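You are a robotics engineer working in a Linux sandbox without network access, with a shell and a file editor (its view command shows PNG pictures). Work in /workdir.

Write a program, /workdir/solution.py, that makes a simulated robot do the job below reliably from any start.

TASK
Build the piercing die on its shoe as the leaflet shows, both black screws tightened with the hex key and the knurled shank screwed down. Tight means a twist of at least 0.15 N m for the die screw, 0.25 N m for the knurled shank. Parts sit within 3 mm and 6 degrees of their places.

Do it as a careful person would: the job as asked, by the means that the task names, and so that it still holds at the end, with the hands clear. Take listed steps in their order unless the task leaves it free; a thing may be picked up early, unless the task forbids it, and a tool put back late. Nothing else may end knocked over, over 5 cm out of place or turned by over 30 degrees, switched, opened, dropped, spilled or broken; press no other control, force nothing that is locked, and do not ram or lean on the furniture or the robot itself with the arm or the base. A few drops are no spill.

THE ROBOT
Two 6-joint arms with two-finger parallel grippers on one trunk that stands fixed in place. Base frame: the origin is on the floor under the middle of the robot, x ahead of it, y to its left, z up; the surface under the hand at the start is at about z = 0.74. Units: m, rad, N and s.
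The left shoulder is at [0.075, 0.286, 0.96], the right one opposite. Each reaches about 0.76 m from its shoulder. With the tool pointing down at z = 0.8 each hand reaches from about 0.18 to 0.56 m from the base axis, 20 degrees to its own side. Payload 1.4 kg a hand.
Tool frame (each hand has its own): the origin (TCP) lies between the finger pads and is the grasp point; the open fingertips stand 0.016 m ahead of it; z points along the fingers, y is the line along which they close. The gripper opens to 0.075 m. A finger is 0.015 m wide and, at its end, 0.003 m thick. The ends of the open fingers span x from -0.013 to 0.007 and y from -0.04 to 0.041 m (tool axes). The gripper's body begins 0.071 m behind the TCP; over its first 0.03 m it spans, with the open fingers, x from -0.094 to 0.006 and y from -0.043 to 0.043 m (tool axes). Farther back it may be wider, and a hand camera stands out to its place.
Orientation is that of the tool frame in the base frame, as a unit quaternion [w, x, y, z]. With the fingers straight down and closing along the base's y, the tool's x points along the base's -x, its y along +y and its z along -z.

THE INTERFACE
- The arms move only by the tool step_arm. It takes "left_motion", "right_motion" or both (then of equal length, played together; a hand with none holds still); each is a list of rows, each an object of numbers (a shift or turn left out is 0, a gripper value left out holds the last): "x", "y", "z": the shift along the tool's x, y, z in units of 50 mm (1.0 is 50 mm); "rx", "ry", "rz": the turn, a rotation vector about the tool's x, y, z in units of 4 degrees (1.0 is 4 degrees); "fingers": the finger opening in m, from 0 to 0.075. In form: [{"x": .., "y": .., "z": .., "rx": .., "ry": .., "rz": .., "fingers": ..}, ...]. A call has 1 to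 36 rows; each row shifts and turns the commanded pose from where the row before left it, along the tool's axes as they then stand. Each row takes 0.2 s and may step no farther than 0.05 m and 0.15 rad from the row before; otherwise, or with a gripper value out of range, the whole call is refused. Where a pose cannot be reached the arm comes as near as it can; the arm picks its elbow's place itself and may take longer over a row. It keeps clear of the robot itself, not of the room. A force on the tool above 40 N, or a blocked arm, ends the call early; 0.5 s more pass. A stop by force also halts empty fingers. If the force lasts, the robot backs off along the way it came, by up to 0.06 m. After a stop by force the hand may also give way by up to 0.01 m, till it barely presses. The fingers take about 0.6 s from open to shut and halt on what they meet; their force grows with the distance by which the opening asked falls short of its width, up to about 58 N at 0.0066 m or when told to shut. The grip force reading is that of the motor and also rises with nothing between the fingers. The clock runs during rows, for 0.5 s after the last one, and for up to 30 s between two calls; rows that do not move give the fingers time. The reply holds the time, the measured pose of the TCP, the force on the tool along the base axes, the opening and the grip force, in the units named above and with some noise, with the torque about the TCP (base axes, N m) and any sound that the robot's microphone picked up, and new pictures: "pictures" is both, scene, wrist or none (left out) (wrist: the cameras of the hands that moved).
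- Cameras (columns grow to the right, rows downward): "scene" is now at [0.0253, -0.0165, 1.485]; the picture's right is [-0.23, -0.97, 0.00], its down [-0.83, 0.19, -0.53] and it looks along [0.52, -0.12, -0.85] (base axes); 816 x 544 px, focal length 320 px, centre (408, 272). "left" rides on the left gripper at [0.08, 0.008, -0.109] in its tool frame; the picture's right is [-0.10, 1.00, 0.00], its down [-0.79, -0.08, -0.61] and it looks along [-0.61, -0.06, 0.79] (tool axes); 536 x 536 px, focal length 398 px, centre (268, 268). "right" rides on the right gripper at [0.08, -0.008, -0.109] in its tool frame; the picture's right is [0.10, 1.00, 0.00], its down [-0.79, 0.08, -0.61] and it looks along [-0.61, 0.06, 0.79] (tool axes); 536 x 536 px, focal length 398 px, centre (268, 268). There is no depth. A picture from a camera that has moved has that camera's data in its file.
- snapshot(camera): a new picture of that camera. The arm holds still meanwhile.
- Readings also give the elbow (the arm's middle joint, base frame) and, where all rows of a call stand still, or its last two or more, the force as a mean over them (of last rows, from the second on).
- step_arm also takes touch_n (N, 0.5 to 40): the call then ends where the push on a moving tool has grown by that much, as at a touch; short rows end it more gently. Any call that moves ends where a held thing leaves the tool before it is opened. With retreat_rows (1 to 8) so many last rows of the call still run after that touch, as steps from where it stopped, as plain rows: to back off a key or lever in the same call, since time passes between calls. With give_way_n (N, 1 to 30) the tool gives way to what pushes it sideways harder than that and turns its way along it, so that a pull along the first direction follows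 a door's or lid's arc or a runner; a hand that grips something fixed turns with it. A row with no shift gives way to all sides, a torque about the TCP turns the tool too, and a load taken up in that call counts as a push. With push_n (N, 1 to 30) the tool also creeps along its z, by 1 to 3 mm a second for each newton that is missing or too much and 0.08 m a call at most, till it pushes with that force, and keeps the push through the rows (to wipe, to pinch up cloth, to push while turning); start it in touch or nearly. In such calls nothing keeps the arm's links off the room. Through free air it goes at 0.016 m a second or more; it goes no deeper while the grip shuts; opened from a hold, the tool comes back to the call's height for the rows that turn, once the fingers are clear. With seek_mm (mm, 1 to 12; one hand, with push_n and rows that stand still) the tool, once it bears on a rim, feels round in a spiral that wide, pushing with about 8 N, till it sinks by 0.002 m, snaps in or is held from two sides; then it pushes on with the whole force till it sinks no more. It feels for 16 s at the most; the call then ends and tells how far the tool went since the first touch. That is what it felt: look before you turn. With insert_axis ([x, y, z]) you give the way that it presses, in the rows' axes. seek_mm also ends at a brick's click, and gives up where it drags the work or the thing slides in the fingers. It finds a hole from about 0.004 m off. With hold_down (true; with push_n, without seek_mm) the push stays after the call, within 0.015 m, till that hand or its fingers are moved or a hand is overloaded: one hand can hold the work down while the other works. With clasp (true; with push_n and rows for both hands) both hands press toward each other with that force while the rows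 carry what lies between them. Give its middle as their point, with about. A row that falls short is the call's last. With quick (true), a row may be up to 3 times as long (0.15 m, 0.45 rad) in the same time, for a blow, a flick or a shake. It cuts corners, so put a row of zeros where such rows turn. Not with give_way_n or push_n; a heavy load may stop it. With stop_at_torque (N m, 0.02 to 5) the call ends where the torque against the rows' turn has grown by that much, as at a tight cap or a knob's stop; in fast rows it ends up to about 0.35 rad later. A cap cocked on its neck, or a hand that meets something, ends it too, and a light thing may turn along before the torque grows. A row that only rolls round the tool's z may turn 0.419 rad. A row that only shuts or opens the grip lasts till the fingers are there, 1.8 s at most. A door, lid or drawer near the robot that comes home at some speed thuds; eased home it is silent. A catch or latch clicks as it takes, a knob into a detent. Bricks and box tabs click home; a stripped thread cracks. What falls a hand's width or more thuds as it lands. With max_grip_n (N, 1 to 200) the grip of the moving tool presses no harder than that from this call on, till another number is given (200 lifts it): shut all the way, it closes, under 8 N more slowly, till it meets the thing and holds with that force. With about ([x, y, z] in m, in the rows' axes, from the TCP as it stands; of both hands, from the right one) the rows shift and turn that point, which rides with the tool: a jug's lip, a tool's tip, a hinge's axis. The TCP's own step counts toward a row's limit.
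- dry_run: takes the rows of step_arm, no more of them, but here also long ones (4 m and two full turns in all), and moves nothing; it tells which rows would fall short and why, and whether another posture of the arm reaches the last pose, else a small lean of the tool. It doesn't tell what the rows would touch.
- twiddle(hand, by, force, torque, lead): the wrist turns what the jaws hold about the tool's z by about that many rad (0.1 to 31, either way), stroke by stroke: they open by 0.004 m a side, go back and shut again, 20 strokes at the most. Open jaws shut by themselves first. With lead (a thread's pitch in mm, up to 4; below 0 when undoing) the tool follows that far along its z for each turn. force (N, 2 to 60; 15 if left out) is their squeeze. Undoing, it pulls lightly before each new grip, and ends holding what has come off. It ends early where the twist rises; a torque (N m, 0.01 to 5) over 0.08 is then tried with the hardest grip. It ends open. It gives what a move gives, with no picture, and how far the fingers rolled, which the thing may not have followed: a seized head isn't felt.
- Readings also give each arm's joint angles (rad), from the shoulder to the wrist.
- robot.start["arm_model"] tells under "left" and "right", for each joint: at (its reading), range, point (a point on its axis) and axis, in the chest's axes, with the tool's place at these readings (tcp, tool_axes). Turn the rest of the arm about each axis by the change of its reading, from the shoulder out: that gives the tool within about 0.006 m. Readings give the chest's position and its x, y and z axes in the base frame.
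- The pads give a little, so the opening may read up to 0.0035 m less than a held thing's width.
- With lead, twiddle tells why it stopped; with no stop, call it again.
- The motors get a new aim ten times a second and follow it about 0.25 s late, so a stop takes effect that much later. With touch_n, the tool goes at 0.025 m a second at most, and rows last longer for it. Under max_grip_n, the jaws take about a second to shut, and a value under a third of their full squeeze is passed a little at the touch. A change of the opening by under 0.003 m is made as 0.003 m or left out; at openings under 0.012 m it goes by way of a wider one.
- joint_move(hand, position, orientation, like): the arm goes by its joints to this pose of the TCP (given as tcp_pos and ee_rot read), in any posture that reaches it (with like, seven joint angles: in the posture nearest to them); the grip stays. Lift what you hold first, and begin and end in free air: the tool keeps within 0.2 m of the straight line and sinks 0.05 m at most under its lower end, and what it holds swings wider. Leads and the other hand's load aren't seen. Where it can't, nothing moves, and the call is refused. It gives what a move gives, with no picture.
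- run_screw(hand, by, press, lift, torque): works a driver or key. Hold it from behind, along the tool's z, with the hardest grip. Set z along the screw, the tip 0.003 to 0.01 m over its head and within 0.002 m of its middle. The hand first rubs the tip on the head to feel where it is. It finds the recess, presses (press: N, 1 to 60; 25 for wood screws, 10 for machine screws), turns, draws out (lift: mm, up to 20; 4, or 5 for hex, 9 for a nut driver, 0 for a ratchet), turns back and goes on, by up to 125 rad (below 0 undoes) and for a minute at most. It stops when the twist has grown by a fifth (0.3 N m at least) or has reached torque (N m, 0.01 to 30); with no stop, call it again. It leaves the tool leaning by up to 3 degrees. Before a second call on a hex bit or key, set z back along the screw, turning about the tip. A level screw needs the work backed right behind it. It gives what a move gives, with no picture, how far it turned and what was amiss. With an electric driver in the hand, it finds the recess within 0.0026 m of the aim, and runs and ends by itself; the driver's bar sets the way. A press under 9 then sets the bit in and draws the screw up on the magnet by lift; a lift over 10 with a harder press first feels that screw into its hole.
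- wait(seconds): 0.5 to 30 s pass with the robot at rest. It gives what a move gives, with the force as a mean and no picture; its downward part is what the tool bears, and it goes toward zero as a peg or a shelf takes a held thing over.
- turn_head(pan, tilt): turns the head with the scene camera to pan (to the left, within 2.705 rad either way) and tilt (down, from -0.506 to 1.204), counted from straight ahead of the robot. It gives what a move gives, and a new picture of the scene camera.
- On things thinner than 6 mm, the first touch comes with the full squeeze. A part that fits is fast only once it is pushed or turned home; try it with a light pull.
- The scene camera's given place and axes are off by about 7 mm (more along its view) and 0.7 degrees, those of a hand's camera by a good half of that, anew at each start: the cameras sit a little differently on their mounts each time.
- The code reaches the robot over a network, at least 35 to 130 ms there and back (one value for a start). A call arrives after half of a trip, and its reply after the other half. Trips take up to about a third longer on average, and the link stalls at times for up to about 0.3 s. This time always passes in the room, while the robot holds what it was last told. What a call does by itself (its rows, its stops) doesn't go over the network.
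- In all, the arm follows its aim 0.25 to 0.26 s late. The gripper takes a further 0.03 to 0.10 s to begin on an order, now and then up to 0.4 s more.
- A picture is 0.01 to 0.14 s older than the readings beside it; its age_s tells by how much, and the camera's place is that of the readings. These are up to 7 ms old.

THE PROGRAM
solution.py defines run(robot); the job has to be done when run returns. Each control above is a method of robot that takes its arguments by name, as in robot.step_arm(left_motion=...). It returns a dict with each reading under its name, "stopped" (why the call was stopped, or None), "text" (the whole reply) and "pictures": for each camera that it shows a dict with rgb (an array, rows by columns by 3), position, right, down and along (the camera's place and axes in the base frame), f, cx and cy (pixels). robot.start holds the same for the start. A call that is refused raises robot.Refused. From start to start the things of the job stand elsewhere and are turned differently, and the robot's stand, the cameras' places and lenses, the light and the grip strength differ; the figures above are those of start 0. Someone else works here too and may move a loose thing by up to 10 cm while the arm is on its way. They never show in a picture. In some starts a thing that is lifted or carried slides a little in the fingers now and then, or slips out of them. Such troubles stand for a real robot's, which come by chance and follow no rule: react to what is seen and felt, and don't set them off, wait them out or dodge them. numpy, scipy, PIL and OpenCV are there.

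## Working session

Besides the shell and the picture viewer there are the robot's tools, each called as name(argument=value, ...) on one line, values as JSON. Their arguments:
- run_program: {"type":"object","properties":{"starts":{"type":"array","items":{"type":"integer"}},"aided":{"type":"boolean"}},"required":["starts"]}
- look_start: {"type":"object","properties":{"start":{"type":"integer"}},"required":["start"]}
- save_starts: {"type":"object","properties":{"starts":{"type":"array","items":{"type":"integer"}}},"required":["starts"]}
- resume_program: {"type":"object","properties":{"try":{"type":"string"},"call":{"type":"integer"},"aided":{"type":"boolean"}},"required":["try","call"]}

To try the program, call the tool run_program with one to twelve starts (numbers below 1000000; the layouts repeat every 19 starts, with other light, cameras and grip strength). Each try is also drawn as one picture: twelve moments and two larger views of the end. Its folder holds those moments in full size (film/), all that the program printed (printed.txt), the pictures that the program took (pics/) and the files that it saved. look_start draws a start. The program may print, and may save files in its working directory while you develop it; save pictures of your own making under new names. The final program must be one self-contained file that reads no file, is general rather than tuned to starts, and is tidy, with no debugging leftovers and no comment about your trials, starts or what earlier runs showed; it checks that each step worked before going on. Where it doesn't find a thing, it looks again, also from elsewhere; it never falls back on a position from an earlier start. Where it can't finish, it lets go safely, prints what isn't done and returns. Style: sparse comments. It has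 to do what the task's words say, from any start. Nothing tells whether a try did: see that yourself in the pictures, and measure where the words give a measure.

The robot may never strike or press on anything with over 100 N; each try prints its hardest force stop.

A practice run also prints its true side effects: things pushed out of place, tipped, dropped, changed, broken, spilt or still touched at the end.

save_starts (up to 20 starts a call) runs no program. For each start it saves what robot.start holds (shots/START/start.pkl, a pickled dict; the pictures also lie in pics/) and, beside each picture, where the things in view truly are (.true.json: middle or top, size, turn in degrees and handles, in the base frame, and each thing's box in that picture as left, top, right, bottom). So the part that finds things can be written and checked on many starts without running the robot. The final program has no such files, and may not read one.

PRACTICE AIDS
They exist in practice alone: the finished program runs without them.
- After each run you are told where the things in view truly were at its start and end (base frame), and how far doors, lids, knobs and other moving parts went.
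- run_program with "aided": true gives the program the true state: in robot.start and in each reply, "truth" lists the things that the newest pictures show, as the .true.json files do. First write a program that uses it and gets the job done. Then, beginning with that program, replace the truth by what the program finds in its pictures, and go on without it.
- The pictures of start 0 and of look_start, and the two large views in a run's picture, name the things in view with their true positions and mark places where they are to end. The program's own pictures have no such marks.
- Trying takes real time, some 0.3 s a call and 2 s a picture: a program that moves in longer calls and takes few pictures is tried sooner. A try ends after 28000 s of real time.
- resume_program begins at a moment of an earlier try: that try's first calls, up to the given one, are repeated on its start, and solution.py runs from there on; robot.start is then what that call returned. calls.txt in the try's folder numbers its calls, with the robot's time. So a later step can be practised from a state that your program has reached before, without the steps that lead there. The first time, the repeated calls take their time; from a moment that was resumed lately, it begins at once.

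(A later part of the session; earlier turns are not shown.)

```bash
cd /workdir && cat src/m8_hands.py
```

```text
# ---------------------------------------------------------------- watching one hand with the other

class Watcher(Planner):
    """Measures a part against its hosts with both hand cameras."""

    def vantages(self, arm, points, swept):
        """Poses of the other hand, clear of this one's poses, that give some points a second line of sight."""
        observer = self.partner(arm)
        neighbour = np.vstack([arm.skeleton(T) for T in swept])
        obstacles, screen = Obstacles(self.others()), Obstacles([*self.others(), whole_hand(arm)])
        everything = Obstacles([*self.others(), *(Thing(self.held.kind, T @ self.grip) for T in swept if self.held)])
        cloud, middle, poses = self.cloud(observer, 75), points.mean(0), []
        for _ in range(3000):
            T = self.aim(observer, middle, *self.random.uniform((190, -100, 5, -25), (600, 100, 60, 25)), row=150)
            if (observer.margin(T) > 0.05 and not screen.hidden(points, (T @ observer.eye)[:3, 3]).any()
                    and self.gap(cloud, T, everything) > 20 and apart(observer.skeleton(T), neighbour) > 45):
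                poses.append(T)
                if len(poses) == 100:
                    break
        own = arm.pose @ arm.eye
        rays = np.array([own, *(T @ observer.eye for T in poses)])[:, :3, 3] - middle
        sights = unit(rays) / norm(rays, axis=1)[:, None] * np.sqrt(np.clip(4 * unit(rays)[:, 2:], 0.1, 1))
        worth = abs(np.cross(sights[:, None], sights)[..., 2])
        local = apply(inverse(own), points)
        sees = (abs(local[:, :2] / local[:, 2:]) < 0.6).all() and not obstacles.hidden(points, own[:3, 3]).any()
        worth[0] *= 2 * (sees and unit(rays[0])[2] > 0.27)
        worth[:, 0] = 0
        while worth.max() > 0:
            pair = [i for i in np.unravel_index(worth.argmax(), worth.shape) if i]
            route = [observer.pose] + [poses[i - 1] for i in pair]
            barred = [i for i, A, B in zip(pair, route, route[1:]) if not self.path(observer, A, B, 75, 0)]
            if not barred:
                note('  vantages', len(poses), [(round(norm(rays[i])), round(np.degrees(np.arctan2(*rays[i, 1::-1]))), round(np.degrees(np.arcsin(unit(rays[i])[2])))) for i in pair], 'barred', (worth.sum(1) + worth.sum(0) == 0).sum())  #dbg
                return route[1:]
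            worth[barred[0]] = worth[:, barred[0]] = 0
        note('  NO vantages')  #dbg
        return []

    def observe(self, arm, vantages, seat):
        """Views of both hands, set right by a seat's hosts. The vantages are visited back and forth."""
        observer, hand = self.partner(arm), whole_hand(arm)
        views = [self.look(arm)]
        for T in vantages:
            if norm(observer.pose[:3, 3] - T[:3, 3]) < 10 or self.approach(observer, T):
                views.append(self.look(observer))
                views[-1].screens = [hand]
        vantages.reverse()
        if self.held:
            self.held.pose = arm.pose @ self.grip
        group = Group(seat.hosts, seat.entry)
        for view in views:
            fit = Fit([view], group, group.pose, loose(2, 0.005), self.things, (7, 4, 2, 2))
            view.play = (2 if view.arm is arm else 3.5) * np.eye(3)
            if fit.share > 0.45 and fit.count > 20:
                view.pose = group.pose @ inverse(fit.pose) @ view.pose
                view.play = np.linalg.cholesky(fit.covariance[:3, :3] + 0.1 * np.eye(3))
            elif fit.count > 20: shot(self, view, 'nohost', *seat.hosts)  #dbg
            note('   host', view.arm.name, fit.share, fit.count, untwist(inverse(group.pose) @ fit.pose) * [1, 1, 1, 57, 57, 57], norm(view.play, axis=1))  #dbg
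        return views

    def track(self, views):
        """Sets right how the held thing sits in the fingers, and where the hand is. The first view is its own."""
        arm, thing = self.holder, self.held
        tool = views[0].pose @ inverse(arm.eye)
        slip = adjoint(inverse(self.grip) @ shift(z=8)) @ np.diag([1.5, 0.5, 1.5, 0.006, 0.025, 0.006])
        fit = wide_fit(views, thing, tool @ self.grip, self.doubt * slip, self.others(), self.random)
        before = arm.pose @ self.grip  #dbg
        if fit.share > 0.4:
            self.grip, self.doubt = inverse(tool) @ fit.poses[0], 0.6
            arm.astray = arm.astray + fit.pose[:3, 3] - (arm.pose @ self.grip)[:3, 3]
        thing.pose = arm.pose @ self.grip
        note('   track', len(views), fit.share, fit.count, fit.pose[:3, 3] - before[:3, 3], 'slip', fit.moved * [1.5, .5, 1.5, .34, 1.43, .34], 'arm', arm.astray, np.sqrt(fit.covariance.diagonal()[:3]) if fit.share else '')  #dbg
        for view, T in zip(views, fit.poses): shot(self, view, 'track', Thing(thing.kind, T))  #dbg


# ---------------------------------------------------------------- handling parts

# Where a part is tried when it lands on the rim of its hole.
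PECKS = [(r * np.cos(a), r * np.sin(a)) for r, count in ((0, 2), (1.8, 6), (3.6, 10))
         for a in np.arange(count) * 2 * np.pi / count + r]


class Handler(Watcher):
    """Picks parts up and sets them down."""

    def descend(self, arm, goal, point, offsets, tolerance=5.0):
        """Steps down through offsets from a pose, steering a point of the tool back over its place.

        Returns the pose that has to be asked for to get there.
        """
        trim = np.zeros(3)
        for _ in range(3):
            for offset in offsets:
                self.slide(arm, shift(*trim + offset) @ goal, 10)
                miss = apply(goal, point) + offset - apply(arm.pose, point)
                if miss[2] < -5.5 and arm.force[2] > 6:
                    note('   blocked', miss, offset, arm.force)  #dbg
                    raise Trouble(f'the {arm.name} hand lands on something')
                trim += 0.7 * np.clip(miss, -4, 4)
            note('   miss', miss)  #dbg
            if norm(miss[:2]) < tolerance:
                break
        if norm(miss) > 10:
            raise Trouble(f'the {arm.name} hand does not get to its place')
        return shift(*trim) @ goal

    def way_down(self, thing, stance, goal):
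        """Offsets for the way down to a grip; they give way to what leaves a finger little room."""
        cloud, across = self.cloud(stance.arm, stance.opening), unit(goal[:3, 1] * (1, 1, 0))
        points, walls, part = apply(goal, cloud[:, :3]), Obstacles(self.others(thing)), Obstacles([thing])

        def room(offset):
            return min(4.5, (walls.distance(points + offset, 60) - cloud[:, 3]).min(), part.distance(points + offset).min() + 1.5)

        return [max((y * across + z * UP for y in (0, -1, 1, -2, 2, -3, 3, -4, 4)), key=room)
                for z in (min(stance.rise, 20), 10, 4, 0)]

    def press_down(self, arm, goal, point, step=6.0):
        """Lowers the tool to a pose, or till it bears on something. Returns how far a point of it is short."""
        level, free = apply(goal, point)[2], min(arm.force[2], 3)
        height = short = apply(arm.pose, point)[2] - level
        while True:
            height = max(min(short - step, height - 2), -1)
            stopped = self.follow(arm, [shift(z=height) @ goal], 3)
            short = apply(arm.pose, point)[2] - level
            if stopped or height == -1 or short - height > step * (0.7 if arm.force[2] > free + 4 else 1.6):
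                note('   down', short, height, apply(arm.pose, point)[:2] - apply(goal, point)[:2], 'F', arm.force, free)  #dbg
                return short

    def spot(self, thing, view):
        """Finds a part anew near where it was."""
        others = self.others(thing)
        evidence = [Evidence(view, self.bench, [t for t in self.fixed() if t is not thing])]
        guess = Guess(thing.kind, thing.pose, evidence, others).search(8, rad(16)).or_reversed()
        if guess.quality < 0.8:
            rival = Guess(thing.kind, thing.pose, evidence, others).search(24, rad(40))
            guess = rival if rival.quality > max(guess.quality + 0.3, 0.7) else guess
        pose = guess.thing.pose
        fit = Fit([view], thing, pose, sliding(thing, pose, 1.5, 0.05, 0.5), others, (4, 3, 2, 2))
        if guess.quality < 0.5:
            rival = wide_fit([view], thing, thing.pose, sliding(thing, thing.pose, 2, 0.05, 0.5), others, self.random)
            fit = max(fit, rival, key=lambda fit: fit.share)
        note('  spot', thing.kind, 'q', guess.quality, guess.cover, 'share', fit.share, fit.count, guess.thing.middle - thing.middle, fit.moved if fit.share else '')  #dbg
        shot(self, view, 'spot', Thing(thing.kind, fit.pose if fit.share > 0.4 else pose))  #dbg
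        if guess.quality < 0.25 and fit.share <= 0.4:
            raise Lost(thing, 'is not where it was')
        thing.pose = fit.pose if fit.share > 0.4 else pose

    def sight(self, thing, view):
        """Sets a hand right by its view of a part whose place is known. Returns whether that was seen."""
        others, view.play = self.others(thing), 2 * np.eye(3)
        lean = 0.02 * (thing.kind == 'key') * np.eye(6)[:, 3:5]
        fit = wide_fit([view], thing, thing.pose, np.c_[sliding(thing, thing.pose, 0.5, 0.03), lean], others, self.random)
        note('  sight', thing.kind, fit.share, fit.count, fit.pose[:3, 3] - fit.poses[0][:3, 3])  #dbg
        shot(self, view, 'spot', Thing(thing.kind, fit.poses[0]))  #dbg
        if fit.share > 0.4:
            view.arm.astray = view.arm.astray + thing.pose[:3, 3] - fit.poses[0][:3, 3]
        return fit.share > 0.3

    def look_down(self, arm, thing, near):
        """A steep view of a part, from a place near a pose."""
        obstacles, screen, cloud = Obstacles(self.others()), Obstacles(self.others(thing)), self.cloud(arm, 75)
        points, best = apply(thing.pose, thing.shape.skin[::5]), (np.inf, None)
        for _ in range(600):
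            T = self.aim(arm, thing.middle, *self.random.uniform((190, -70, -10, -15), (400, 70, 45, 15)))
            eye = (T @ arm.eye)[:3, 3]
            cost = (norm(eye - thing.middle) / 60 + 20 * max(0.75 - unit(eye - thing.middle)[2], 0)
                    + norm(untwist(inverse(near) @ T)[3:]))
            if cost < best[0] and arm.margin(T) > 0.05 and self.gap(cloud, T, obstacles) > 20:
                best = min(best, (cost + 8 * screen.hidden(points, eye).mean(), T), key=lambda choice: choice[0])
        if best[1] is not None:
            self.approach(arm, best[1])
        return self.look(arm)

    def pick(self, thing, stance):
        arm, hold = stance.arm, stance.hold
        variant, hover = inverse(thing.pose) @ stance.part, shift(z=stance.rise) @ stance.tool
        eye, pinch = (hover @ arm.eye)[:3, 3], apply(stance.tool, hold.pinch)
        around = pinch + np.vstack([np.eye(3)[:2], -np.eye(3)[:2]]) * 10
        poor = unit(eye - pinch)[2] < 0.5 or Obstacles(self.others(thing)).hidden(around, eye).sum() > 1
        stowed = self.stand in stance.seat.hosts
        self.use(arm)
        if poor and not stowed:
            self.spot(thing, self.look_down(arm, thing, hover))
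        self.travel(arm, hover, min(stance.opening + 20, 75))
        (self.sight if poor or stowed else self.spot)(thing, self.look(arm))
        thing.pose = thing.pose @ variant
        stance.astray = (arm.astray + (stance.part - thing.pose)[:3, 3]).clip(-4, 4)
        goal = thing.pose @ hold.pose
        if norm(goal[:3, :3] - stance.tool[:3, :3]) > 0.7 or norm((goal - stance.tool)[:3, 3]) > 13:
            raise Trouble(f'the {thing.kind} lies otherwise than it seemed')
        offsets = self.way_down(thing, stance, goal)
        if np.any(np.array(offsets)[:, :2]): note('  aside', norm(np.array(offsets)[:, :2], axis=1))  #dbg
        self.slide(arm, shift(*offsets[0][:2], stance.rise) @ goal, fingers=stance.opening)
        self.descend(arm, goal, (0, 0, 10), offsets)
        self.stay(arm, 1, fingers=0)
        note('  grip', arm.width, hold.width, untwist(inverse(goal) @ arm.pose) * [1, 1, 1, 57, 57, 57])  #dbg
        if not -3.6 < arm.width - hold.width < 1:
            self.let_go(arm, stance)
            raise Lost(thing, 'did not come between the fingers')
        slip = untwist(inverse(arm.pose) @ goal) * (1, 0, 1, 0, 1, 0)
        self.holder, self.held, self.clamp = arm, thing, arm.width
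        self.grip, self.doubt = twist(slip) @ inverse(hold.pose), 1.0
        self.slide(arm, shift(z=max(stance.rise, 35)) @ goal, 8)

    def let_go(self, arm, stance):
        if self.held:
            self.send(arm, [shift(z=1) @ arm.reading])
            self.held.pose = arm.pose @ self.grip
        self.holder = self.held = None
        self.stay(arm, 1, fingers=stance.opening)
        self.slide(arm, shift(z=stance.rise) @ arm.pose)

    def insert(self, stance):
        """Puts the held part into or onto its hosts. Returns the vantages from which that was watched."""
        arm, seat = stance.arm, stance.seat
        hover = shift(z=stance.rise) @ stance.part @ inverse(self.grip)
        self.travel(arm, hover)
        arm.astray, jams = stance.astray, 0
        vantages = self.vantages(arm, seat.entry + np.outer((4, 12), UP), [hover, stance.tool])
        for attempt, (x, y) in enumerate(PECKS):
            if attempt % 7 == 1 or attempt == 0:
                self.track(self.observe(arm, vantages, seat))
            foot, goal = self.grip[:3, 3], shift(x, y) @ stance.part @ inverse(self.grip)
            goal = self.descend(arm, goal, foot, np.outer(seat.depth + np.array((9, 5, 2.5)), UP), 1.2)
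            short = self.push_in(stance, goal, vantages)
            jams += short < seat.depth
            if short < 6 or jams == 3:
                return vantages
            note('  PECK', x, y, short)  #dbg
            self.slide(arm, shift(z=seat.depth + 10) @ goal)
        raise Trouble(f'the {self.held.kind} does not go in')

    def push_in(self, stance, goal, vantages):
        """Lowers the held part, and looks where the feel leaves a doubt. Returns how far it stuck short, or inf."""
        arm, seat, grip, astray = stance.arm, stance.seat, self.grip, stance.arm.astray
        short = stance.drop + self.press_down(arm, shift(z=stance.drop) @ goal, grip[:3, 3])
        if short > seat.depth - 2:
            return np.inf
        if short < min(stance.drop + 3, seat.depth - 10) and self.held.kind != 'shank':
            return 0
        self.track(self.observe(arm, vantages, seat))
        foot = self.held.pose[:3, 3] - seat.entry
        note('  foot', foot)  #dbg
        if foot[2] > -4 or norm(foot[:2]) > (1.8 if self.held.kind == 'shank' else 3):
            self.grip, arm.astray = grip, astray
            return np.inf
        if foot[2] < stance.drop + 4 - seat.depth or self.held.kind == 'shank':
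            return 0
        return self.press_down(arm, shift(z=stance.drop) @ stance.part @ inverse(self.grip), self.grip[:3, 3], 9)

    def set_down(self, stance):
        """Brings the held part to a seat and lets go."""
        thing, arm, seat = self.held, stance.arm, stance.seat
        self.use(arm)
        if seat.hosts:
            vantages = self.insert(stance)
        else:
            self.travel(arm, shift(z=stance.rise) @ stance.part @ inverse(self.grip))
            self.track([self.look(arm)])
            foot = self.grip[:3, 3]
            self.press_down(arm, self.descend(arm, stance.part @ inverse(self.grip), foot, np.outer((9, 4), UP)), foot)
        if stance.turn:
            self.follow(arm, [about(seat.entry, a) @ arm.pose for a in np.linspace(0, stance.turn, 8)], 15)
        self.let_go(arm, stance)
        thing.pose, thing.seat = seat.pose, seat
        if self.stand in seat.hosts:
            thing.pose = about(seat.entry, stance.turn) @ stance.part
            if not self.sight(thing, self.look_down(arm, thing, arm.pose)):
                raise Lost(thing, 'is not in its stand')
        elif seat.hosts:
            self.inspect(thing, self.observe(arm, vantages, seat))

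    def inspect(self, thing, views):
        """Checks that a part that was let go sits in its seat."""
        seat, play = thing.seat, 0.5 if thing.shape.round else 2
        poses = [shift(z=z) @ seat.pose for z in (0, *np.arange(5, seat.depth + 3, 4))]
        fits = [Fit(views, thing, T, sliding(thing, T, play, 0.02, 1.5), self.others(thing), (4, 3, 2, 2)) for T in poses]
        best = max(fits, key=lambda fit: fit.share + 0.12 * (fit is fits[0]))
        off = best.pose[:3, 3] - seat.pose[:3, 3]
        note('  inspect', thing.kind, best.share, best.count, off, np.degrees(wrap(yaw_of(best.pose) - yaw_of(seat.pose))), [round(float(f.share), 2) for f in fits][:6], self.near(thing))  #dbg
        for view, T in zip(views, best.poses): shot(self, view, 'seat', Thing(thing.kind, T))  #dbg
        if best.share < 0.35 and fits[0].count > 30:
            raise Lost(thing, 'is not in its place')
        if not thing.shape.round or off[2] > 3.5:
            thing.pose = best.pose
        if off[2] > 3.5 or norm(off[:2]) > 3:
            raise Trouble(f'the {thing.kind} does not sit right')
```

```bash
cd /workdir && cat src/m5_body.py src/m8b_screw.py
```

```text
# ---------------------------------------------------------------- motion

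def hand_cloud(side):
    """Spheres (x, y, z, radius) that cover one finger, and the rest of the hand."""
    finger = []
    for z in (16, 12, 8, 4, 0, -5, -10, -16, -23, -30, -38, -46, -55):
        low, thick = (np.interp(-z, -FINGER[:, 0], FINGER[:, i]) for i in (1, 2))
        for t in np.linspace(0, 1, 4 if z > -12 else 6):
            finger += [(7 + t * (low - 7), y, z, 0) for y in (0, thick * (1 - 0.4 * t))]
    hand = [(x, y, -70, 14) for x in np.linspace(-81, -6, 5) for y in np.linspace(-33, 33, 5)]
    hand += [(-44, 0, z, 33) for z in range(-105, -200, -22)] + [(-44, 0, z, 44) for z in (-175, -225)]
    hand += [(x, 8 * side, -114, 9) for x in range(0, 80, 15)] + [(88, 8 * side, -114, 17)]
    finger, hand = np.array(finger), np.array(hand, float)
    for spheres in (finger, hand):
        spheres[:, 3] += 0.025 * norm(spheres[:, :3] - (0, 0, 10), axis=1)
    return finger, hand


def apart(a, b):
    """The gap between two sets of spheres."""
    return (norm(a[:, None, :3] - b[:, :3], axis=2) - a[:, None, 3] - b[:, 3]).min()


def line(A, B, step=12.0):
    change = untwist(inverse(A) @ B)
    count = int(max(norm(change[:3]), 150 * norm(change[3:])) / step) + 1
    return [A @ twist(change * i / count) for i in range(1, count + 1)]


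class Body:
    """Moves the arms to true poses, clear of the known things, and takes pictures."""

    def __init__(self, robot):
        self.robot = robot
        self.arms = [Arm(name, robot.start) for name in ('left', 'right')]
        self.clouds = {arm: hand_cloud(arm.side) for arm in self.arms}
        self.things = [Thing('trunk', np.eye(4))]
        self.headroom = 150.0
        self.random = np.random.default_rng(0)
        self.holder, self.held, self.grip, self.clamp, self.doubt = None, None, np.eye(4), 0.0, 1.0
        self.calls = 0  #dbg

    def tr(self, *names): return [(t['name'][-5:], np.array(t['centre']) * 1e3 - BENCH, t['yaw'], t['tilt']) for t in getattr(self, 'truth', []) if any(n in t['name'] for n in names)]  #dbg
    def near(self, t): return min([(np.array(x['centre']) * 1e3 - BENCH - t.middle, x['yaw'], x['tilt']) for x in getattr(self, 'truth', []) if KIND.get(x['name']) == t.kind], key=lambda x: norm(x[0]), default='')  #dbg
    def others(self, *things):
        return [t for t in self.things if t not in things and t is not self.held]

    def partner(self, arm):
        return self.arms[arm is self.arms[0]]

    def cloud(self, arm, *openings):
        finger, hand = self.clouds[arm]
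        fingers = np.vstack([finger + (0, opening / 2, 0, 0) for opening in openings])
        return np.vstack([fingers, fingers * (1, -1, 1, 1), hand])

    def gap(self, cloud, T, obstacles, horizon=30.0):
        points = apply(T, cloud[:, :3])
        free = np.minimum(obstacles.distance(points, horizon + 50), points[:, 2] - self.headroom)
        return min((free - cloud[:, 3]).min(), horizon)

    def raised(self, arm, T, z, inward=0):
        """The pose lifted to z, and drawn toward the shoulder or pushed out as far as the reach asks."""
        outward = unit((T[:3, 3] - arm.base) * (1, 1, 0))
        for radial in (0, -10, 10, -20, 20, -35, 35, -50, 50, -75, 75, -100, 100, -140, 140):
            pose = shift(*outward * (radial - inward) + UP * max(z - T[2, 3], 0)) @ T
            if arm.margin(pose) > 0:
                return pose
        return T

    def travel(self, arm, goal, fingers=None):
        arm.astray = np.zeros(3)
        for _ in range(3):
            path = self.path(arm, arm.pose, goal, max(arm.width, fingers or 0))
            if not path:
                raise Trouble(f'the {arm.name} hand has no clear path')
            if not self.follow(arm, *path, fingers=fingers):
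                return self.anchor(arm)
            self.slide(arm, self.raised(arm, arm.pose, arm.pose[2, 3] + 15, 15))
        raise Trouble(f'the {arm.name} arm is blocked')

    def anchor(self, arm):
        """Names the commanded pose outright where the sum of the rows has strayed from it."""
        lag = untwist(inverse(arm.command) @ arm.reading)
        if norm(lag[:3]) > 2.5 or norm(lag[3:]) > 0.017:
            x, y, z, w = Rotation.from_matrix(arm.command[:3, :3]).as_quat().tolist()
            try:
                self.take(self.robot.joint_move(hand=arm.name, position=((arm.command[:3, 3] + BENCH) / 1000).tolist(),
                                                orientation=[w, x, y, z], like=list(self.reply[arm.name + '_joint angles'])))
                if norm(lag[:3]) > 5 or norm((arm.command - arm.reading)[:3, 3]) > 4: note('  lag', arm.name, lag[:3], untwist(inverse(arm.command) @ arm.reading)[:3], self.reply['stopped'])  #dbg
            except self.robot.Refused:
                note('  REFUSED', arm.name, lag[:3], sys.exc_info()[1])  #dbg
                if norm(lag[:3]) > 8:
                    arm.command = arm.reading

    def path(self, arm, start, goal, opening, detours=200):
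        """The lowest clear path between two poses and the speeds along it, or None."""
        cloud, other = self.cloud(arm, opening), self.partner(arm)
        if arm is self.holder:
            cloud = np.vstack([cloud, np.insert(apply(self.grip, self.held.shape.skin), 3, 0, 1)])
        load = [Thing(self.held.kind, other.pose @ self.grip)] if self.holder is other else []
        obstacles, neighbour = Obstacles(self.others() + load), other.skeleton(other.pose)

        def room(T):
            return min(self.gap(cloud, T, obstacles, 45), apart(arm.skeleton(T), neighbour) / 2)

        def better(best, a, b):
            score, path, gaps = 0, [], []
            for T in map(arm.nearest, line(start, a) + arm.arc(a, b) + line(b, goal)):
                path.append(T)
                gaps.append(room(T))
                wanted = min(18, *(gap - 1 + 0.3 * norm(T[:2, 3] - p[:2]) for p, gap in ends))
                score = min(score, (gaps[-1] - wanted) / 4 + min(gaps[-1], 3) - min(wanted, 3))
                if score < best[0]:
                    return best
            return score, path, gaps, [a, b]

        ends, best = [(T[:3, 3], room(T)) for T in (start, goal)], (-np.inf,)
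        for inward, z in product((0, 80, 160), (0, 60, 90, 120, 150, 180, 220, 260, 310)):
            if best[0] < 0 and not 0 < z < min(start[2, 3], goal[2, 3]):
                best = better(best, *(self.raised(arm, T, z, inward) for T in (start, goal)))
        for i in range(detours):
            if best[0] < -1.5:
                vias, step = best[3][:], self.random.normal(0, (50, 50, 50, 0.15, 0.15, 0.15)) * self.random.uniform(0.3, 2)
                vias[i % 2] = arm.nearest(shift(*step[:3]) @ vias[i % 2] @ twist(step * (0, 0, 0, 1, 1, 1)))
                best = better(best, *vias)
        score, path, gaps, _ = best
        if score < -1.5 and detours: note('  tight path', score, arm.name, start[:3, 3], goal[:3, 3], min(gaps))  #dbg
        if min(gaps) > min(0, ends[0][1], max(ends[1][1], -3)) - 3:
            return path, np.clip(np.array(gaps) * 1.1, 12, 45)

    def take(self, reply):
        for arm in self.arms:
            arm.read(reply)
        self.reply = reply
        self.calls += 1  #dbg
        if reply.get('truth'): self.truth = reply['truth']  #dbg
        return reply

    def send(self, arm, commands, fingers=None, **options):
        """Plays commanded poses, one a row. Returns whether it was stopped."""
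        for first in range(0, len(commands), 36):
            rows = []
            for T in commands[first:first + 36]:
                step = untwist(inverse(arm.command) @ T) / np.r_[[50] * 3, [rad(4)] * 3]
                rows.append(dict(zip(('x', 'y', 'z', 'rx', 'ry', 'rz'), step.tolist())))
                arm.command = T
            if fingers is not None:
                arm.opening = float(np.clip(fingers, 0, 75))
                rows[0]['fingers'] = arm.opening / 1000
            reply = self.take(self.robot.step_arm(**{arm.name + '_motion': rows}, **options))
            stopped = bool(reply['stopped']) or any('out of reach' in key for key in reply)
            if stopped:
                note('  STOP', arm.name, reply['stopped'], [(k, reply[k]) for k in reply if 'reach' in k], arm.force, arm.width)  #dbg
                arm.command = arm.reading
                self.take(self.robot.wait(seconds=0.5))
            if arm is self.holder and arm.width < self.clamp - 3:
                self.held.pose = arm.pose @ self.grip
                lost, self.holder, self.held = self.held, None, None
                raise Lost(lost, 'slipped out of the fingers')
            if stopped:
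                return True
        return False

    def follow(self, arm, path, speed=45.0, **options):
        """Goes through true poses at speed mm a row."""
        corners = [arm.command] + [arm.chain(arm.joints_for(T))[6] for T in path]
        steps = [untwist(inverse(A) @ B) for A, B in zip(corners, corners[1:])]
        rows = np.cumsum(np.r_[0, np.array([max(norm(s[:3]), 330 * norm(s[3:]), 1e-6) for s in steps]) / speed])
        count = int(rows[-1]) + 1
        commands = []
        for at in np.interp(np.arange(1, count + 1) / count * rows[-1], rows, range(len(corners))):
            i = min(int(at), len(steps) - 1)
            commands.append(corners[i] @ twist(steps[i] * (at - i)))
        return self.send(arm, commands, **options)

    def slide(self, arm, goal, speed=12.0, **options):
        return self.follow(arm, line(arm.pose, goal)[1:-1] + [goal], speed, **options)

    def stay(self, arm, rows=1, **options):
        return self.send(arm, [arm.command] * rows, **options)

    def look(self, arm):
        """A picture, taken once the arm has come to rest."""
        for _ in range(6):
            before = arm.q
            self.stay(arm)
            if abs(arm.q - before).max() < 0.004:
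                break
        if _ > 1: note('  settle', _, arm.force, arm.torque)  #dbg
        reply = self.robot.snapshot(camera=arm.name)
        self.calls += 1; gather(self, reply)  #dbg
        view = View(reply['pictures'][arm.name], arm)
        view.carries = self.held if arm is self.holder else None
        return view

    def park(self, arm):
        self.travel(arm, arm.around(75 * arm.side, 270, 260))

    def use(self, arm):
        """Gets the other arm out of the way."""
        other = self.partner(arm)
        if other is not self.holder and other.q[0] * other.side < rad(70):
            self.park(other)

    def approach(self, arm, goal):
        """Takes an empty hand to a pose if there is a clear path."""
        try:
            self.travel(arm, goal, fingers=75)
        except Trouble:
            return False
        return True

    def visit(self, arm, goal):
        self.use(arm)
        return self.approach(arm, goal)

    def aim(self, arm, point, distance, turn, tilt, lean=0.0, row=130):
        """Tool pose from which the camera sees the point above the fingertips; angles in degrees."""
        heading = np.arctan2(*(point - arm.base)[1::-1])
        T = pointing(heading + rad(turn), rad(tilt)) @ rot_x(rad(lean))
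        target = apply(T @ arm.eye, distance * unit(np.array([0, row - 268, 398.0])))
        return shift(*point - target) @ T


# ---------------------------------------------------------------- turning screws

PITCH = 1.25
KEY_PINCH = (-7, 0, -1)


def turned_by(pose, degrees):
    """An upright part's pose after a clockwise turn."""
    return pose @ rot_z(-rad(degrees))


class Stroke:
    """The longest of some clockwise turns that a hand can make with its hold on an upright part."""

    def __init__(self, body, thing, pose, arm, hold, opening, lengths):
        self.arm, self.hold, self.length, self.cost = arm, hold, 0, np.inf
        tools = np.array([turned_by(pose, a) @ hold.pose for a in range(0, 360, 6)])
        ease = np.minimum(arm.margin(tools), arm.margin(shift(z=20) @ tools))
        cloud, obstacles = body.cloud(arm, opening, hold.width), Obstacles(body.others(thing))
        for i in np.nonzero(ease > 0.05)[0]:
            ease[i] = min(ease[i], body.gap(cloud, tools[i], obstacles) / 40)
        for length in lengths:
            worst = np.min([np.roll(ease, -k) for k in range(length // 6 + 1)], 0)
            if worst.max() > 0.05:
                self.length, self.start = length, turned_by(pose, 6 * worst.argmax())
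                self.cost = 0.12 / min(worst.max(), 0.6) + 600 / length
                break


class Screwer(Handler):
    """Tightens the screws with the key, and the shank by hand."""

    def wind(self, arm, tool, axis, length, torque):
        """Turns a tool pose clockwise about an upright axis. Returns whether the twist reached a torque."""
        path = [about(axis, -rad(a)) @ tool for a in range(6, length + 1, 6)]
        log = []  #dbg
        if self.follow(arm, path, 29, stop_at_torque=0.4):
            for angle in np.arange(wrap(-yaw_of(arm.pose @ inverse(tool)) - 1) + 1.09, rad(length + 3), 0.07):
                stopped = self.follow(arm, [about(axis, -angle) @ tool], 29)
                log.append(round(float(arm.torque[2]), 2))  #dbg
                if stopped or arm.torque[2] > torque:
                    break
        tight = arm.torque[2] > torque
        note('   wound', np.degrees(-yaw_of(arm.pose @ inverse(tool))), 'Tz', arm.torque[2], log[:12], 'F', arm.force, 'off', apply(arm.pose @ inverse(tool), axis) - axis)  #dbg
        self.follow(arm, [about(axis, rad(3 + 3 * tight)) @ arm.pose])
        return tight

    def swing_back(self, arm, tool, axis):
        angle = wrap(yaw_of(tool @ inverse(arm.pose)) - 2) + 2
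        self.follow(arm, [about(axis, a) @ tool for a in np.linspace(-angle, 0, 16)])
        self.anchor(arm)

    def key_plan(self, screws):
        """The stance at the stand, and a stroke for each screw."""
        best, obstacles = (np.inf,), Obstacles(self.others(self.key))
        for arm, tilt in product(self.arms, range(-16, 73, 8)):
            hold = Hold(shift(z=109) @ pointing(0, rad(tilt)) @ shift(*np.negative(KEY_PINCH)), KEY_PINCH, 18, 0)
            stances = []
            for end, skew in product((0, 180), (0, -6, 6, -12, 12, -17, 17, -22, 22)):
                seat = Seat(turned_by(self.home.pose, end + skew), [self.stand], 25)
                tool = seat.pose @ hold.pose
                margin = min(arm.margin(tool), arm.margin(shift(z=35) @ tool))
                if margin > 0.02 and self.gap(self.cloud(arm, 75), tool, obstacles) > 5:
                    cost = 0.12 / min(margin, 0.6) + (skew / 15) ** 2 + (tilt / 30) ** 2
                    stances.append(Stance(seat, arm, hold, tool, 35, 0, 40 + abs(skew), cost))
            if stances:
                stance = min(stances, key=lambda s: s.cost)
                strokes = [Stroke(self, self.key, shift(*s.pose[:2, 3], 48), arm, hold, 18, (126, 66)) for s in screws]
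                best = min(best, (stance.cost + sum(s.cost for s in strokes), stance, strokes), key=lambda way: way[0])
        if not np.isfinite(best[0]):
            raise Trouble('the key is out of reach')
        note('key plan', best[0], best[1].arm.name, 'tilt', np.degrees(np.arccos(-best[1].hold.pose[2, 2])), best[1].opening - 40, [s.length for s in best[2]])  #dbg
        return best[1:]

    def way_back(self, stance):
        """A stance at the stand with more room for the arm, from which the key is turned to the given one."""
        arm, axis = stance.arm, stance.seat.entry
        cloud, obstacles = self.cloud(arm, 30), Obstacles(self.others(self.key))

        def ease(angle):
            tools = [about(axis, a) @ stance.tool for a in np.linspace(0, angle, 5)]
            return min(0.3, arm.margin(shift(z=35) @ tools[-1]), *(self.gap(cloud, T, obstacles) / 25 for T in tools))

        angle = max(rad([0, -10, 10, -20, 20, -30, 30, -40, 40]), key=ease)
        note('  way back', np.degrees(angle), ease(0), ease(angle))  #dbg
        back = Stance(stance.seat, arm, stance.hold, about(axis, angle) @ stance.tool, 35, 0, stance.opening, 0)
        back.turn, back.astray = -angle, stance.astray
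        return back

    def steady_error(self, arm, head, length, vantages, seat):
        """The share of the hand's error that does not turn with the key, from its tip as seen at both ends of a stroke."""
        tool, seen = arm.pose, []
        for angle in (0, -rad(length)):
            self.follow(arm, [about(head, a) @ tool for a in np.linspace(0, angle, 16)])
            self.track(self.observe(arm, vantages, seat))
            seen.append((arm.pose[:3, :3], (self.key.pose - arm.pose)[:3, 3] + arm.astray))
        self.swing_back(arm, tool, head)
        (A, a), (B, b) = seen
        turn = B @ A.T
        return np.r_[np.linalg.solve((np.eye(3) - turn)[:2, :2], (b - turn @ a)[:2]), arm.astray[2]].clip(-4, 4)

    def tighten(self, screw, stroke):
        """Sets the key into a screw and turns it, stroke by stroke."""
        arm, upright = stroke.arm, frame(stroke.start[:3, :3], 0)
        seat = Seat(screw.pose, [t for t in self.things if t.firm and t.kind in ('block', 'button')], 50)
        head = apply(screw.pose, UP * screw.shape.height)
        self.use(arm)
        self.travel(arm, shift(*head + 10 * UP) @ upright @ inverse(self.grip))
        swept = [turned_by(stroke.start, a) @ stroke.hold.pose for a in np.linspace(0, stroke.length, 7)]
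        vantages = self.vantages(arm, head + np.outer((1, 15, 50), UP), swept)
        steady, tight = self.steady_error(arm, head, stroke.length, vantages, seat), False
        note('  steady', steady)  #dbg
        for _ in range(4000 // stroke.length):
            views = self.observe(arm, vantages, seat)
            self.track(views)
            arm.astray = steady
            self.grip = inverse(arm.pose) @ self.key.pose
            fit = Fit(views, screw, screw.pose, sliding(screw, screw.pose, 0.3, 0.001, 1),
                      self.others(screw) + [self.key], (4, 3, 2, 2))
            if fit.share > 0.4:
                screw.pose = fit.pose
            head, tip = apply(screw.pose, UP * screw.shape.height), self.grip[:3, 3]
            note('  head', head, fit.share, fit.count, self.near(screw), self.near(self.key))  #dbg
            goal = shift(*head) @ upright @ inverse(self.grip)
            tool = shift(z=-4) @ self.descend(arm, goal, tip, np.outer((7, 4.5, 2.5), UP), 0.8)
            self.follow(arm, [tool], 3)
            note('   in', apply(arm.pose, tip) - apply(goal, tip), arm.force)  #dbg
            was_tight, tight = tight, self.wind(arm, tool, apply(tool, tip), stroke.length, 0.45)
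            self.slide(arm, shift(z=14) @ arm.pose, 7)
            if tight and (was_tight or head[2] < 50.2):
                return
            self.swing_back(arm, shift(z=14) @ tool, head)
        raise Trouble('a screw does not get tight')

    def screw_down(self, shank, seat):
        """Turns the standing shank by its knurled rim till it is tight in its seat."""
        strokes = [Stroke(self, shank, shift(z=3) @ seat.pose, arm, hold, 58, range(168, 40, -18))
                   for arm, hold in product(self.arms, holds('shank'))
                   if hold.width == 44 and hold.pinch[2] in (8, 11) and hold.pose[2, 2] < -0.3]
        stroke = min(strokes, key=lambda s: s.cost + s.hold.cost + 3 * s.hold.pose[2, 2])
        if not stroke.length:
            raise Trouble('the shank is out of reach')
        arm, axis, tool = stroke.arm, seat.entry, shift(z=-3) @ stroke.start @ stroke.hold.pose
        note('stroke', arm.name, stroke.length, stroke.cost, stroke.hold.pinch, 'tilt', np.degrees(np.arccos(-stroke.hold.pose[2, 2])))  #dbg
        self.use(arm)
        self.travel(arm, shift(z=55) @ tool, 58)
        height, tight = shank.pose[2, 3] - seat.pose[2, 3], False
        for count in range(2400 // stroke.length):
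            goal = shift(z=max(height - count * PITCH * stroke.length / 360, 0.5)) @ tool
            self.slide(arm, goal)
            self.stay(arm, 1, fingers=0)
            note('  grip', arm.width, apply(arm.pose @ inverse(goal), axis) - axis, self.near(shank))  #dbg
            gripped = arm.width > 40
            tight = gripped and self.wind(arm, shift(z=-2) @ goal, axis, stroke.length, 0.55)
            self.stay(arm, 1, fingers=58)
            if tight or not gripped:
                break
            self.swing_back(arm, goal, axis)
        self.slide(arm, shift(z=55) @ arm.pose)
        shank.pose, shank.seat = seat.pose, seat
        self.inspect(shank, self.observe(arm, self.vantages(arm, seat.entry + np.outer((6, 14), UP), [arm.pose]), seat))
        if not tight:
            raise Trouble('the shank does not get tight')
```

```bash
cd /workdir && cat src/m7_plan.py; cat dev/sec.sh
```

```text
# ---------------------------------------------------------------- choosing grasps

# Which solids of a part the fingers may take, and how far under their tops.
GRIPPED = {'pin': {0: (7, 10, 14)}, 'button': {1: (3, 5), 0: (7, 10)}, 'screw': {1: (2.5, 4.5), 0: (11, 14)},
           'pillar': {0: (18, 35, 55)}, 'spring': {0: (10, 18)}, 'bush': {1: (3, 5), 0: (8, 11)},
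           'punch': {1: (4, 6), 0: (15,)}, 'shank': {2: (10, 18), 1: (5,)}, 'block': {0: (6, 8)}, 'plate': {0: (8, 10)},
           'key': {0: (25, 40)}}
PINCHES = ((4, 14), (3, 13), (1.5, 11), (0, 8), (-3, 3))


def on_pads(points):
    x, z = points[:, 0], points[:, 2]
    return (x < 6) & (z < 15) & (z > -12) & (x > np.interp(-z, -FINGER[:, 0], FINGER[:, 1]) + 1)


class Hold:
    """A way to hold a part: the tool's pose in the part's frame, and the width between the fingers."""

    def __init__(self, pose, pinch, width, cost):
        self.pose, self.pinch, self.width, self.cost = pose, pinch, width, cost

    def askew(self, angle):
        """The tool's pose for a grip in which the jaws swing the part round by an angle."""
        point = apply(self.pose, self.pinch)
        return shift(*point) @ rot_x(angle) @ shift(*-point) @ self.pose


@cache
def holds(kind):
    shape, found = SHAPES[kind], []
    itself = Obstacles([Thing(kind, np.eye(4))])
    finger, hand = hand_cloud(0)
    for index, depths in GRIPPED[kind].items():
        solid = shape.solids[index]
        middle, half = solid.pose[2, 3], solid.half
        ways = [(0, 2 * half[1], 0)] * (kind != 'key') + [(np.pi / 2, 2 * half[0], 2)] * (kind in ('block', 'key'))
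        span = np.arange(0.25 - half[2], half[2], 0.5)
        face = np.array(list(product([0] if solid.round else (-6, -3, 0, 3, 6), [0], middle + span)))
        tilts = [t for t in (*range(-160, 161, 8), 52, 60) if solid.round or abs(t) < 65]
        for (turn, width, extra), tilt, depth, (x, z) in product(ways, tilts, depths, PINCHES):
            T = rot_z(turn) @ shift(z=middle + half[2] - depth) @ pointing(0, rad(tilt)) @ shift(-x, 0, -z)
            contact = on_pads(apply(inverse(T), apply(rot_z(turn), face))).mean() * 2 * half[2]
            cloud = np.vstack([finger + (0, width / 2 + 3, 0, 0), hand])
            collar = itself.each(apply(T, finger[:, :3] + (0, width / 2, 0)))[itself.half[:, 0, 0] > half[0]]
            if contact > 4 and (collar > 2.5).all() and (itself.distance(apply(T, cloud[:, :3]), 70) - cloud[:, 3]).min() > 1:
                found.append(Hold(T, (x, 0, z), width, extra + 14 / min(contact, 20) + max(z - 11, 0) ** 2 / 6))
    if shape.round and shape.height < 66:
        for side, (x, z) in product((-1, 1), PINCHES[:4]):
            T = shift(z=shape.height / 2) @ rot_x(side * np.pi / 2) @ shift(-x, 0, -z)
            found.append(Hold(T, (x, 0, z), shape.height, 4 + z / 4))
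    return found


def variants(kind, pose, step):
    """The poses in which a part looks the same."""
    shape = SHAPES[kind]
    if not shape.round:
        return [pose, pose @ rot_z(np.pi)]
    if pose[2, 2] < -0.9 and kind in REVERSIBLE:
        pose = pose @ shift(z=shape.height) @ rot_x(np.pi)
    if abs(pose[2, 2]) > 0.9:
        return [pose @ rot_z(rad(a)) for a in range(0, 360, step)]
    ends = [pose] + [pose @ shift(z=shape.height) @ rot_x(np.pi)] * (kind in REVERSIBLE)
    return [T @ rot_z(np.arctan2(T[2, 1], T[2, 0]) + rad(a)) for T in ends for a in (*range(0, 360, 15), -7, 7, 173, 187)]


class Seat:
    """A pose for a part: on a flat top, or in or on hosts, which it meets at the height of their mouth."""

    def __init__(self, pose, hosts=(), mouth=None):
        self.pose, self.hosts, self.mouth = pose, hosts, mouth

    @property
    def depth(self):
        return self.mouth - self.pose[2, 3]

    @property
    def entry(self):
        return np.r_[self.pose[:2, 3], self.mouth]


class Stance:
    """Where a hand stands at a seat, how far it rises from there, how early it lets go and how wide it opens."""
    astray, turn = np.zeros(3), 0.0

    def __init__(self, seat, arm, hold, tool, rise, drop, opening, cost):
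        self.seat, self.arm, self.hold, self.tool, self.part = seat, arm, hold, tool, tool @ inverse(hold.pose)
        self.rise, self.drop, self.opening, self.cost = rise, drop, opening, cost


class Site:
    """The ways in which the hands can come straight down on a part in a seat."""

    def __init__(self, body, thing, seat, drops=(0,), others=None, skews=(0,), step=15):
        self.body, self.seat, self.drops, self.known = body, seat, drops, {}
        pose = seat.pose
        self.holds, parts = holds(thing.kind), np.array(variants(thing.kind, pose, step))
        others = others or body.others(thing)
        self.firm = Obstacles([t for t in others if t.firm])
        self.loose = Obstacles([t for t in others if not t.firm])
        self.tools = tools = np.concatenate([parts @ np.array([h.askew(a) if a else h.pose for h in self.holds])[:, None]
                                             for a in skews], 1)
        top = apply(pose, thing.shape.vertices)[:, 2].max()
        self.rises = np.maximum(top + 26 - tools[..., 2, 3], 20 if seat.mouth is None else seat.depth + 12)
        tilt, lean = np.arccos(-tools[..., 2, 2].clip(-1, 1)), abs(tools[..., 2, 1])
        usable = (tilt < 1.45) & (lean < 0.6)
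        awkward = 1.35 * tilt ** 2 + 8 * lean + 10 * np.repeat(np.abs(skews), len(parts))
        ends = np.array([tools[usable]] * 2)
        ends[1, :, 2, 3] += self.rises[usable]
        self.strain = {}
        for arm in body.arms:
            margin = np.zeros(usable.shape)
            margin[usable] = arm.margin(ends).min(0)
            self.strain[arm] = np.where(margin > 0.015, 0.12 / margin.clip(0.01, 0.6) + awkward, np.inf)

    def stance(self, arm, index):
        if (arm, index) not in self.known:
            self.known[arm, index] = self.search(arm, index)
        return self.known[arm, index]

    def search(self, arm, index):
        hold, strain, best = self.holds[index], self.strain[arm][index], None
        for i in np.argsort(strain)[:np.isfinite(strain).sum()]:
            for drop, room in product(self.drops, (7, 3.5, 2)):
                cost = strain[i] + 10 / room ** 2 + drop / 6
                if best and best.cost < cost + 0.1:
                    continue
                opening, rise = min(hold.width + 2 * room, 75), self.rises[index, i]
                cost += self.crowding(self.body.cloud(arm, opening, hold.width), shift(z=drop) @ self.tools[index, i], rise - drop)
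                if cost < (best.cost if best else 50):
                    best = Stance(self.seat, arm, hold, self.tools[index, i], rise, drop, opening, cost)
        return best

    def crowding(self, cloud, T, rise):
        points, radii = apply(T, cloud[:, :3]), cloud[:, 3]
        if (points[:, 2] - radii).min() < -0.5:
            return np.inf
        firm, loose = min(6, 6 * ((points[:, 2] + 0.5) / (radii + 0.5)).min() - 5.5), 12
        for z in np.linspace(0, rise, 2 + int(rise / 22)):
            firm = min(firm, (self.firm.distance(points + z * UP, 60) - radii).min())
            if firm < -1.5:
                return np.inf
            loose = min(loose, (self.loose.distance(points + z * UP, 65) - radii).min())
            if loose < 0.8:
                return np.inf
        return 1.8 / max(firm, 0.5) + 3 * max(0.5 - firm, 0) + 12 / loose - 1.3

    def best_cost(self):
        """The cost of the handiest stance."""
        best = transfer(self, self)
        return best[0] / 2 if best else np.inf


def transfer(source, target, bound=40.0):
    """The cheapest pair of stances that carries a part from one site to another, with its cost."""
    arms, best = list(source.strain), None
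    least = np.array([source.strain[arm].min(1) + target.strain[arm].min(1) for arm in arms])
    least += [hold.cost + 0.5 for hold in source.holds]
    for side, index in zip(*np.unravel_index(np.argsort(least, None), least.shape)):
        if least[side, index] > bound:
            break
        if (a := source.stance(arms[side], index)) and (b := target.stance(arms[side], index)):
            if a.hold.cost + a.cost + b.cost < bound:
                bound = a.hold.cost + a.cost + b.cost
                best = (bound, a, b)
    return best


class Planner(Surveyor):
    """Finds a way to bring a part to a site, with a stop between where one grasp cannot do it."""

    def free_places(self, thing, count, keep_out=()):
        """Clear places on the bench, spread out, the handiest first."""
        grid = np.mgrid[180:700:15, -800:800:15, 10:11].reshape(3, -1).T.astype(float)
        size = max(thing.shape.radius, thing.shape.height / 2)
        grid = grid[self.on_bench(grid, 35 + size)]
        obstacles = Obstacles([*self.others(thing), *keep_out])
        room = np.minimum(obstacles.distance(grid, 200), obstacles.distance(grid + 40 * UP, 200)) - size
        reach = np.array([norm(grid[:, :2] - arm.base[:2], axis=1) for arm in self.arms])
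        cost = 900 / np.clip(room, 1, 70) + np.maximum(reach - 400, 0).sum(0) / 12 + np.maximum(300 - reach, 0).sum(0) / 4
        cost[room < 14] = np.inf
        places = []
        while len(places) < count and np.isfinite(cost.min()):
            places.append(grid[cost.argmin(), :2])
            cost[norm(grid[:, :2] - places[-1], axis=1) < 70] = np.inf
        return places

    def stops(self, thing, keep_out):
        """Sites where a part can be set down on its way, each with a price for the risk."""
        kind, shape = thing.kind, thing.shape
        others = self.others(thing) + [Thing('die', self.shoe.pose)]
        if kind in ('shank', 'pillar', 'screw'):
            taken = Obstacles([t for t in self.things if not t.firm] + list(keep_out))
            foot = shape.solids[0]
            for x, y, z, radius in self.rack.shape.holes:
                pose = self.rack.pose @ shift(x, y, max(6, z - 2 * foot.half[2]))
                if foot.half[0] + 0.2 < radius < foot.half[0] + 2 and taken.distance(apply(pose, shape.skin)).min() > 8:
                    yield Site(self, thing, Seat(pose, [self.rack], z), (0, 4, 8), others), 1
        stands = thing.pose[2, 2] > 0.9 and 0 in RESTS[kind]
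        for x, y in self.free_places(thing, 6, keep_out):
            for tilt in RESTS[kind]:
                if tilt == 0 or not stands and tilt < 180:
                    for yaw in range(0, 360 if tilt else 45 if shape.round else 180, 45):
                        seat = Seat(flat(x, y, rad(yaw)) @ resting(kind, tilt))
                        yield Site(self, thing, seat, others=others), 1.5 * (tilt > 0)

    def seat_of(self, thing):
        if thing.seat:
            return Seat(thing.pose, thing.seat.hosts, thing.seat.mouth)
        for holder in (self.rack, self.stand):
            if Obstacles([holder]).distance(thing.pose[None, :3, 3])[0] < -2:
                return Seat(thing.pose, [holder], 25)
        return Seat(thing.pose)

    def source(self, thing, others=None):
        """The site of a part as it lies. Skewed grips are tried where square ones are awkward."""
        for limit, skew, step in ((7, 0, 15), (12, 1, 10), (0, 3, 6)):
            site = Site(self, thing, self.seat_of(thing), (0,), others, 0.2 * np.arange(-skew, skew + 1), step)
            if site.best_cost() < limit:
                break
        return site

    def in_the_way(self, thing):
        """The loose part that makes a part much harder to take, and the space that the hand needs there."""
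        free = self.source(thing, [t for t in self.fixed() if t is not thing])
        if not free.best_cost() < self.source(thing).best_cost() - 4:
            return None, ()
        stance = transfer(free, free)[1]
        cloud, hand = self.cloud(stance.arm, stance.opening), [shift(z=z) @ stance.tool for z in (0, stance.rise)]
        points, radii = np.vstack([apply(T, cloud[:, :3]) for T in hand]), np.tile(cloud[:, 3], 2)
        loose = [t for t in self.others(thing) if t not in self.fixed()]
        return min(loose, key=lambda t: (Obstacles([t]).distance(points, 99) - radii).min()), [Thing('hand', T) for T in hand]

    def route(self, thing, target, direct=True, keep_out=()):
        """The cost of the best way and the stances of its first leg."""
        source = self.source(thing)
        best = direct and transfer(source, target) or (90.0, None, None)
        floor = source.best_cost() + target.best_cost() + 5
        for site, risk in self.stops(thing, keep_out) if best[0] > floor else ():
            spent = 3 + risk
            if first := transfer(source, site, min(best[0] - spent - 2.5, 40)):
                second = transfer(site, target, min(best[0] - spent - first[0], 40))
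                if (total := spent + first[0] + (second[0] if second else 45)) < best[0]:
                    best = (total, *first[1:])
        return best

    def cut_off(self, thing):
        """Whether the growing die would get between the hands and a part."""
        others, seat = [t for t in self.others(thing) if t.firm], self.seat_of(thing)
        return (Site(self, thing, seat, others=others + [Thing('die', self.shoe.pose)]).best_cost()
                > Site(self, thing, seat, others=others).best_cost() + 2.5)
#!/bin/bash
# sec.sh RUN state [grep -v] [head] [skip] [width]
f=$(ls -d /workdir/runs/$1 | tail -1)/notes.txt
awk "/^== state $2( |\$)/{f=1} f" $f | sed 's/array//g; s/np.float64//g; s/  */ /g; s/\[ /[/g; s/ \]/]/g; s/hand out of reach, approached as far as the arm can//' | grep -v "sight\| part \|overview${3:+\|$3}" | cut -c1-${6:-170} | tail -n +${5:-1} | head -${4:-40}
```

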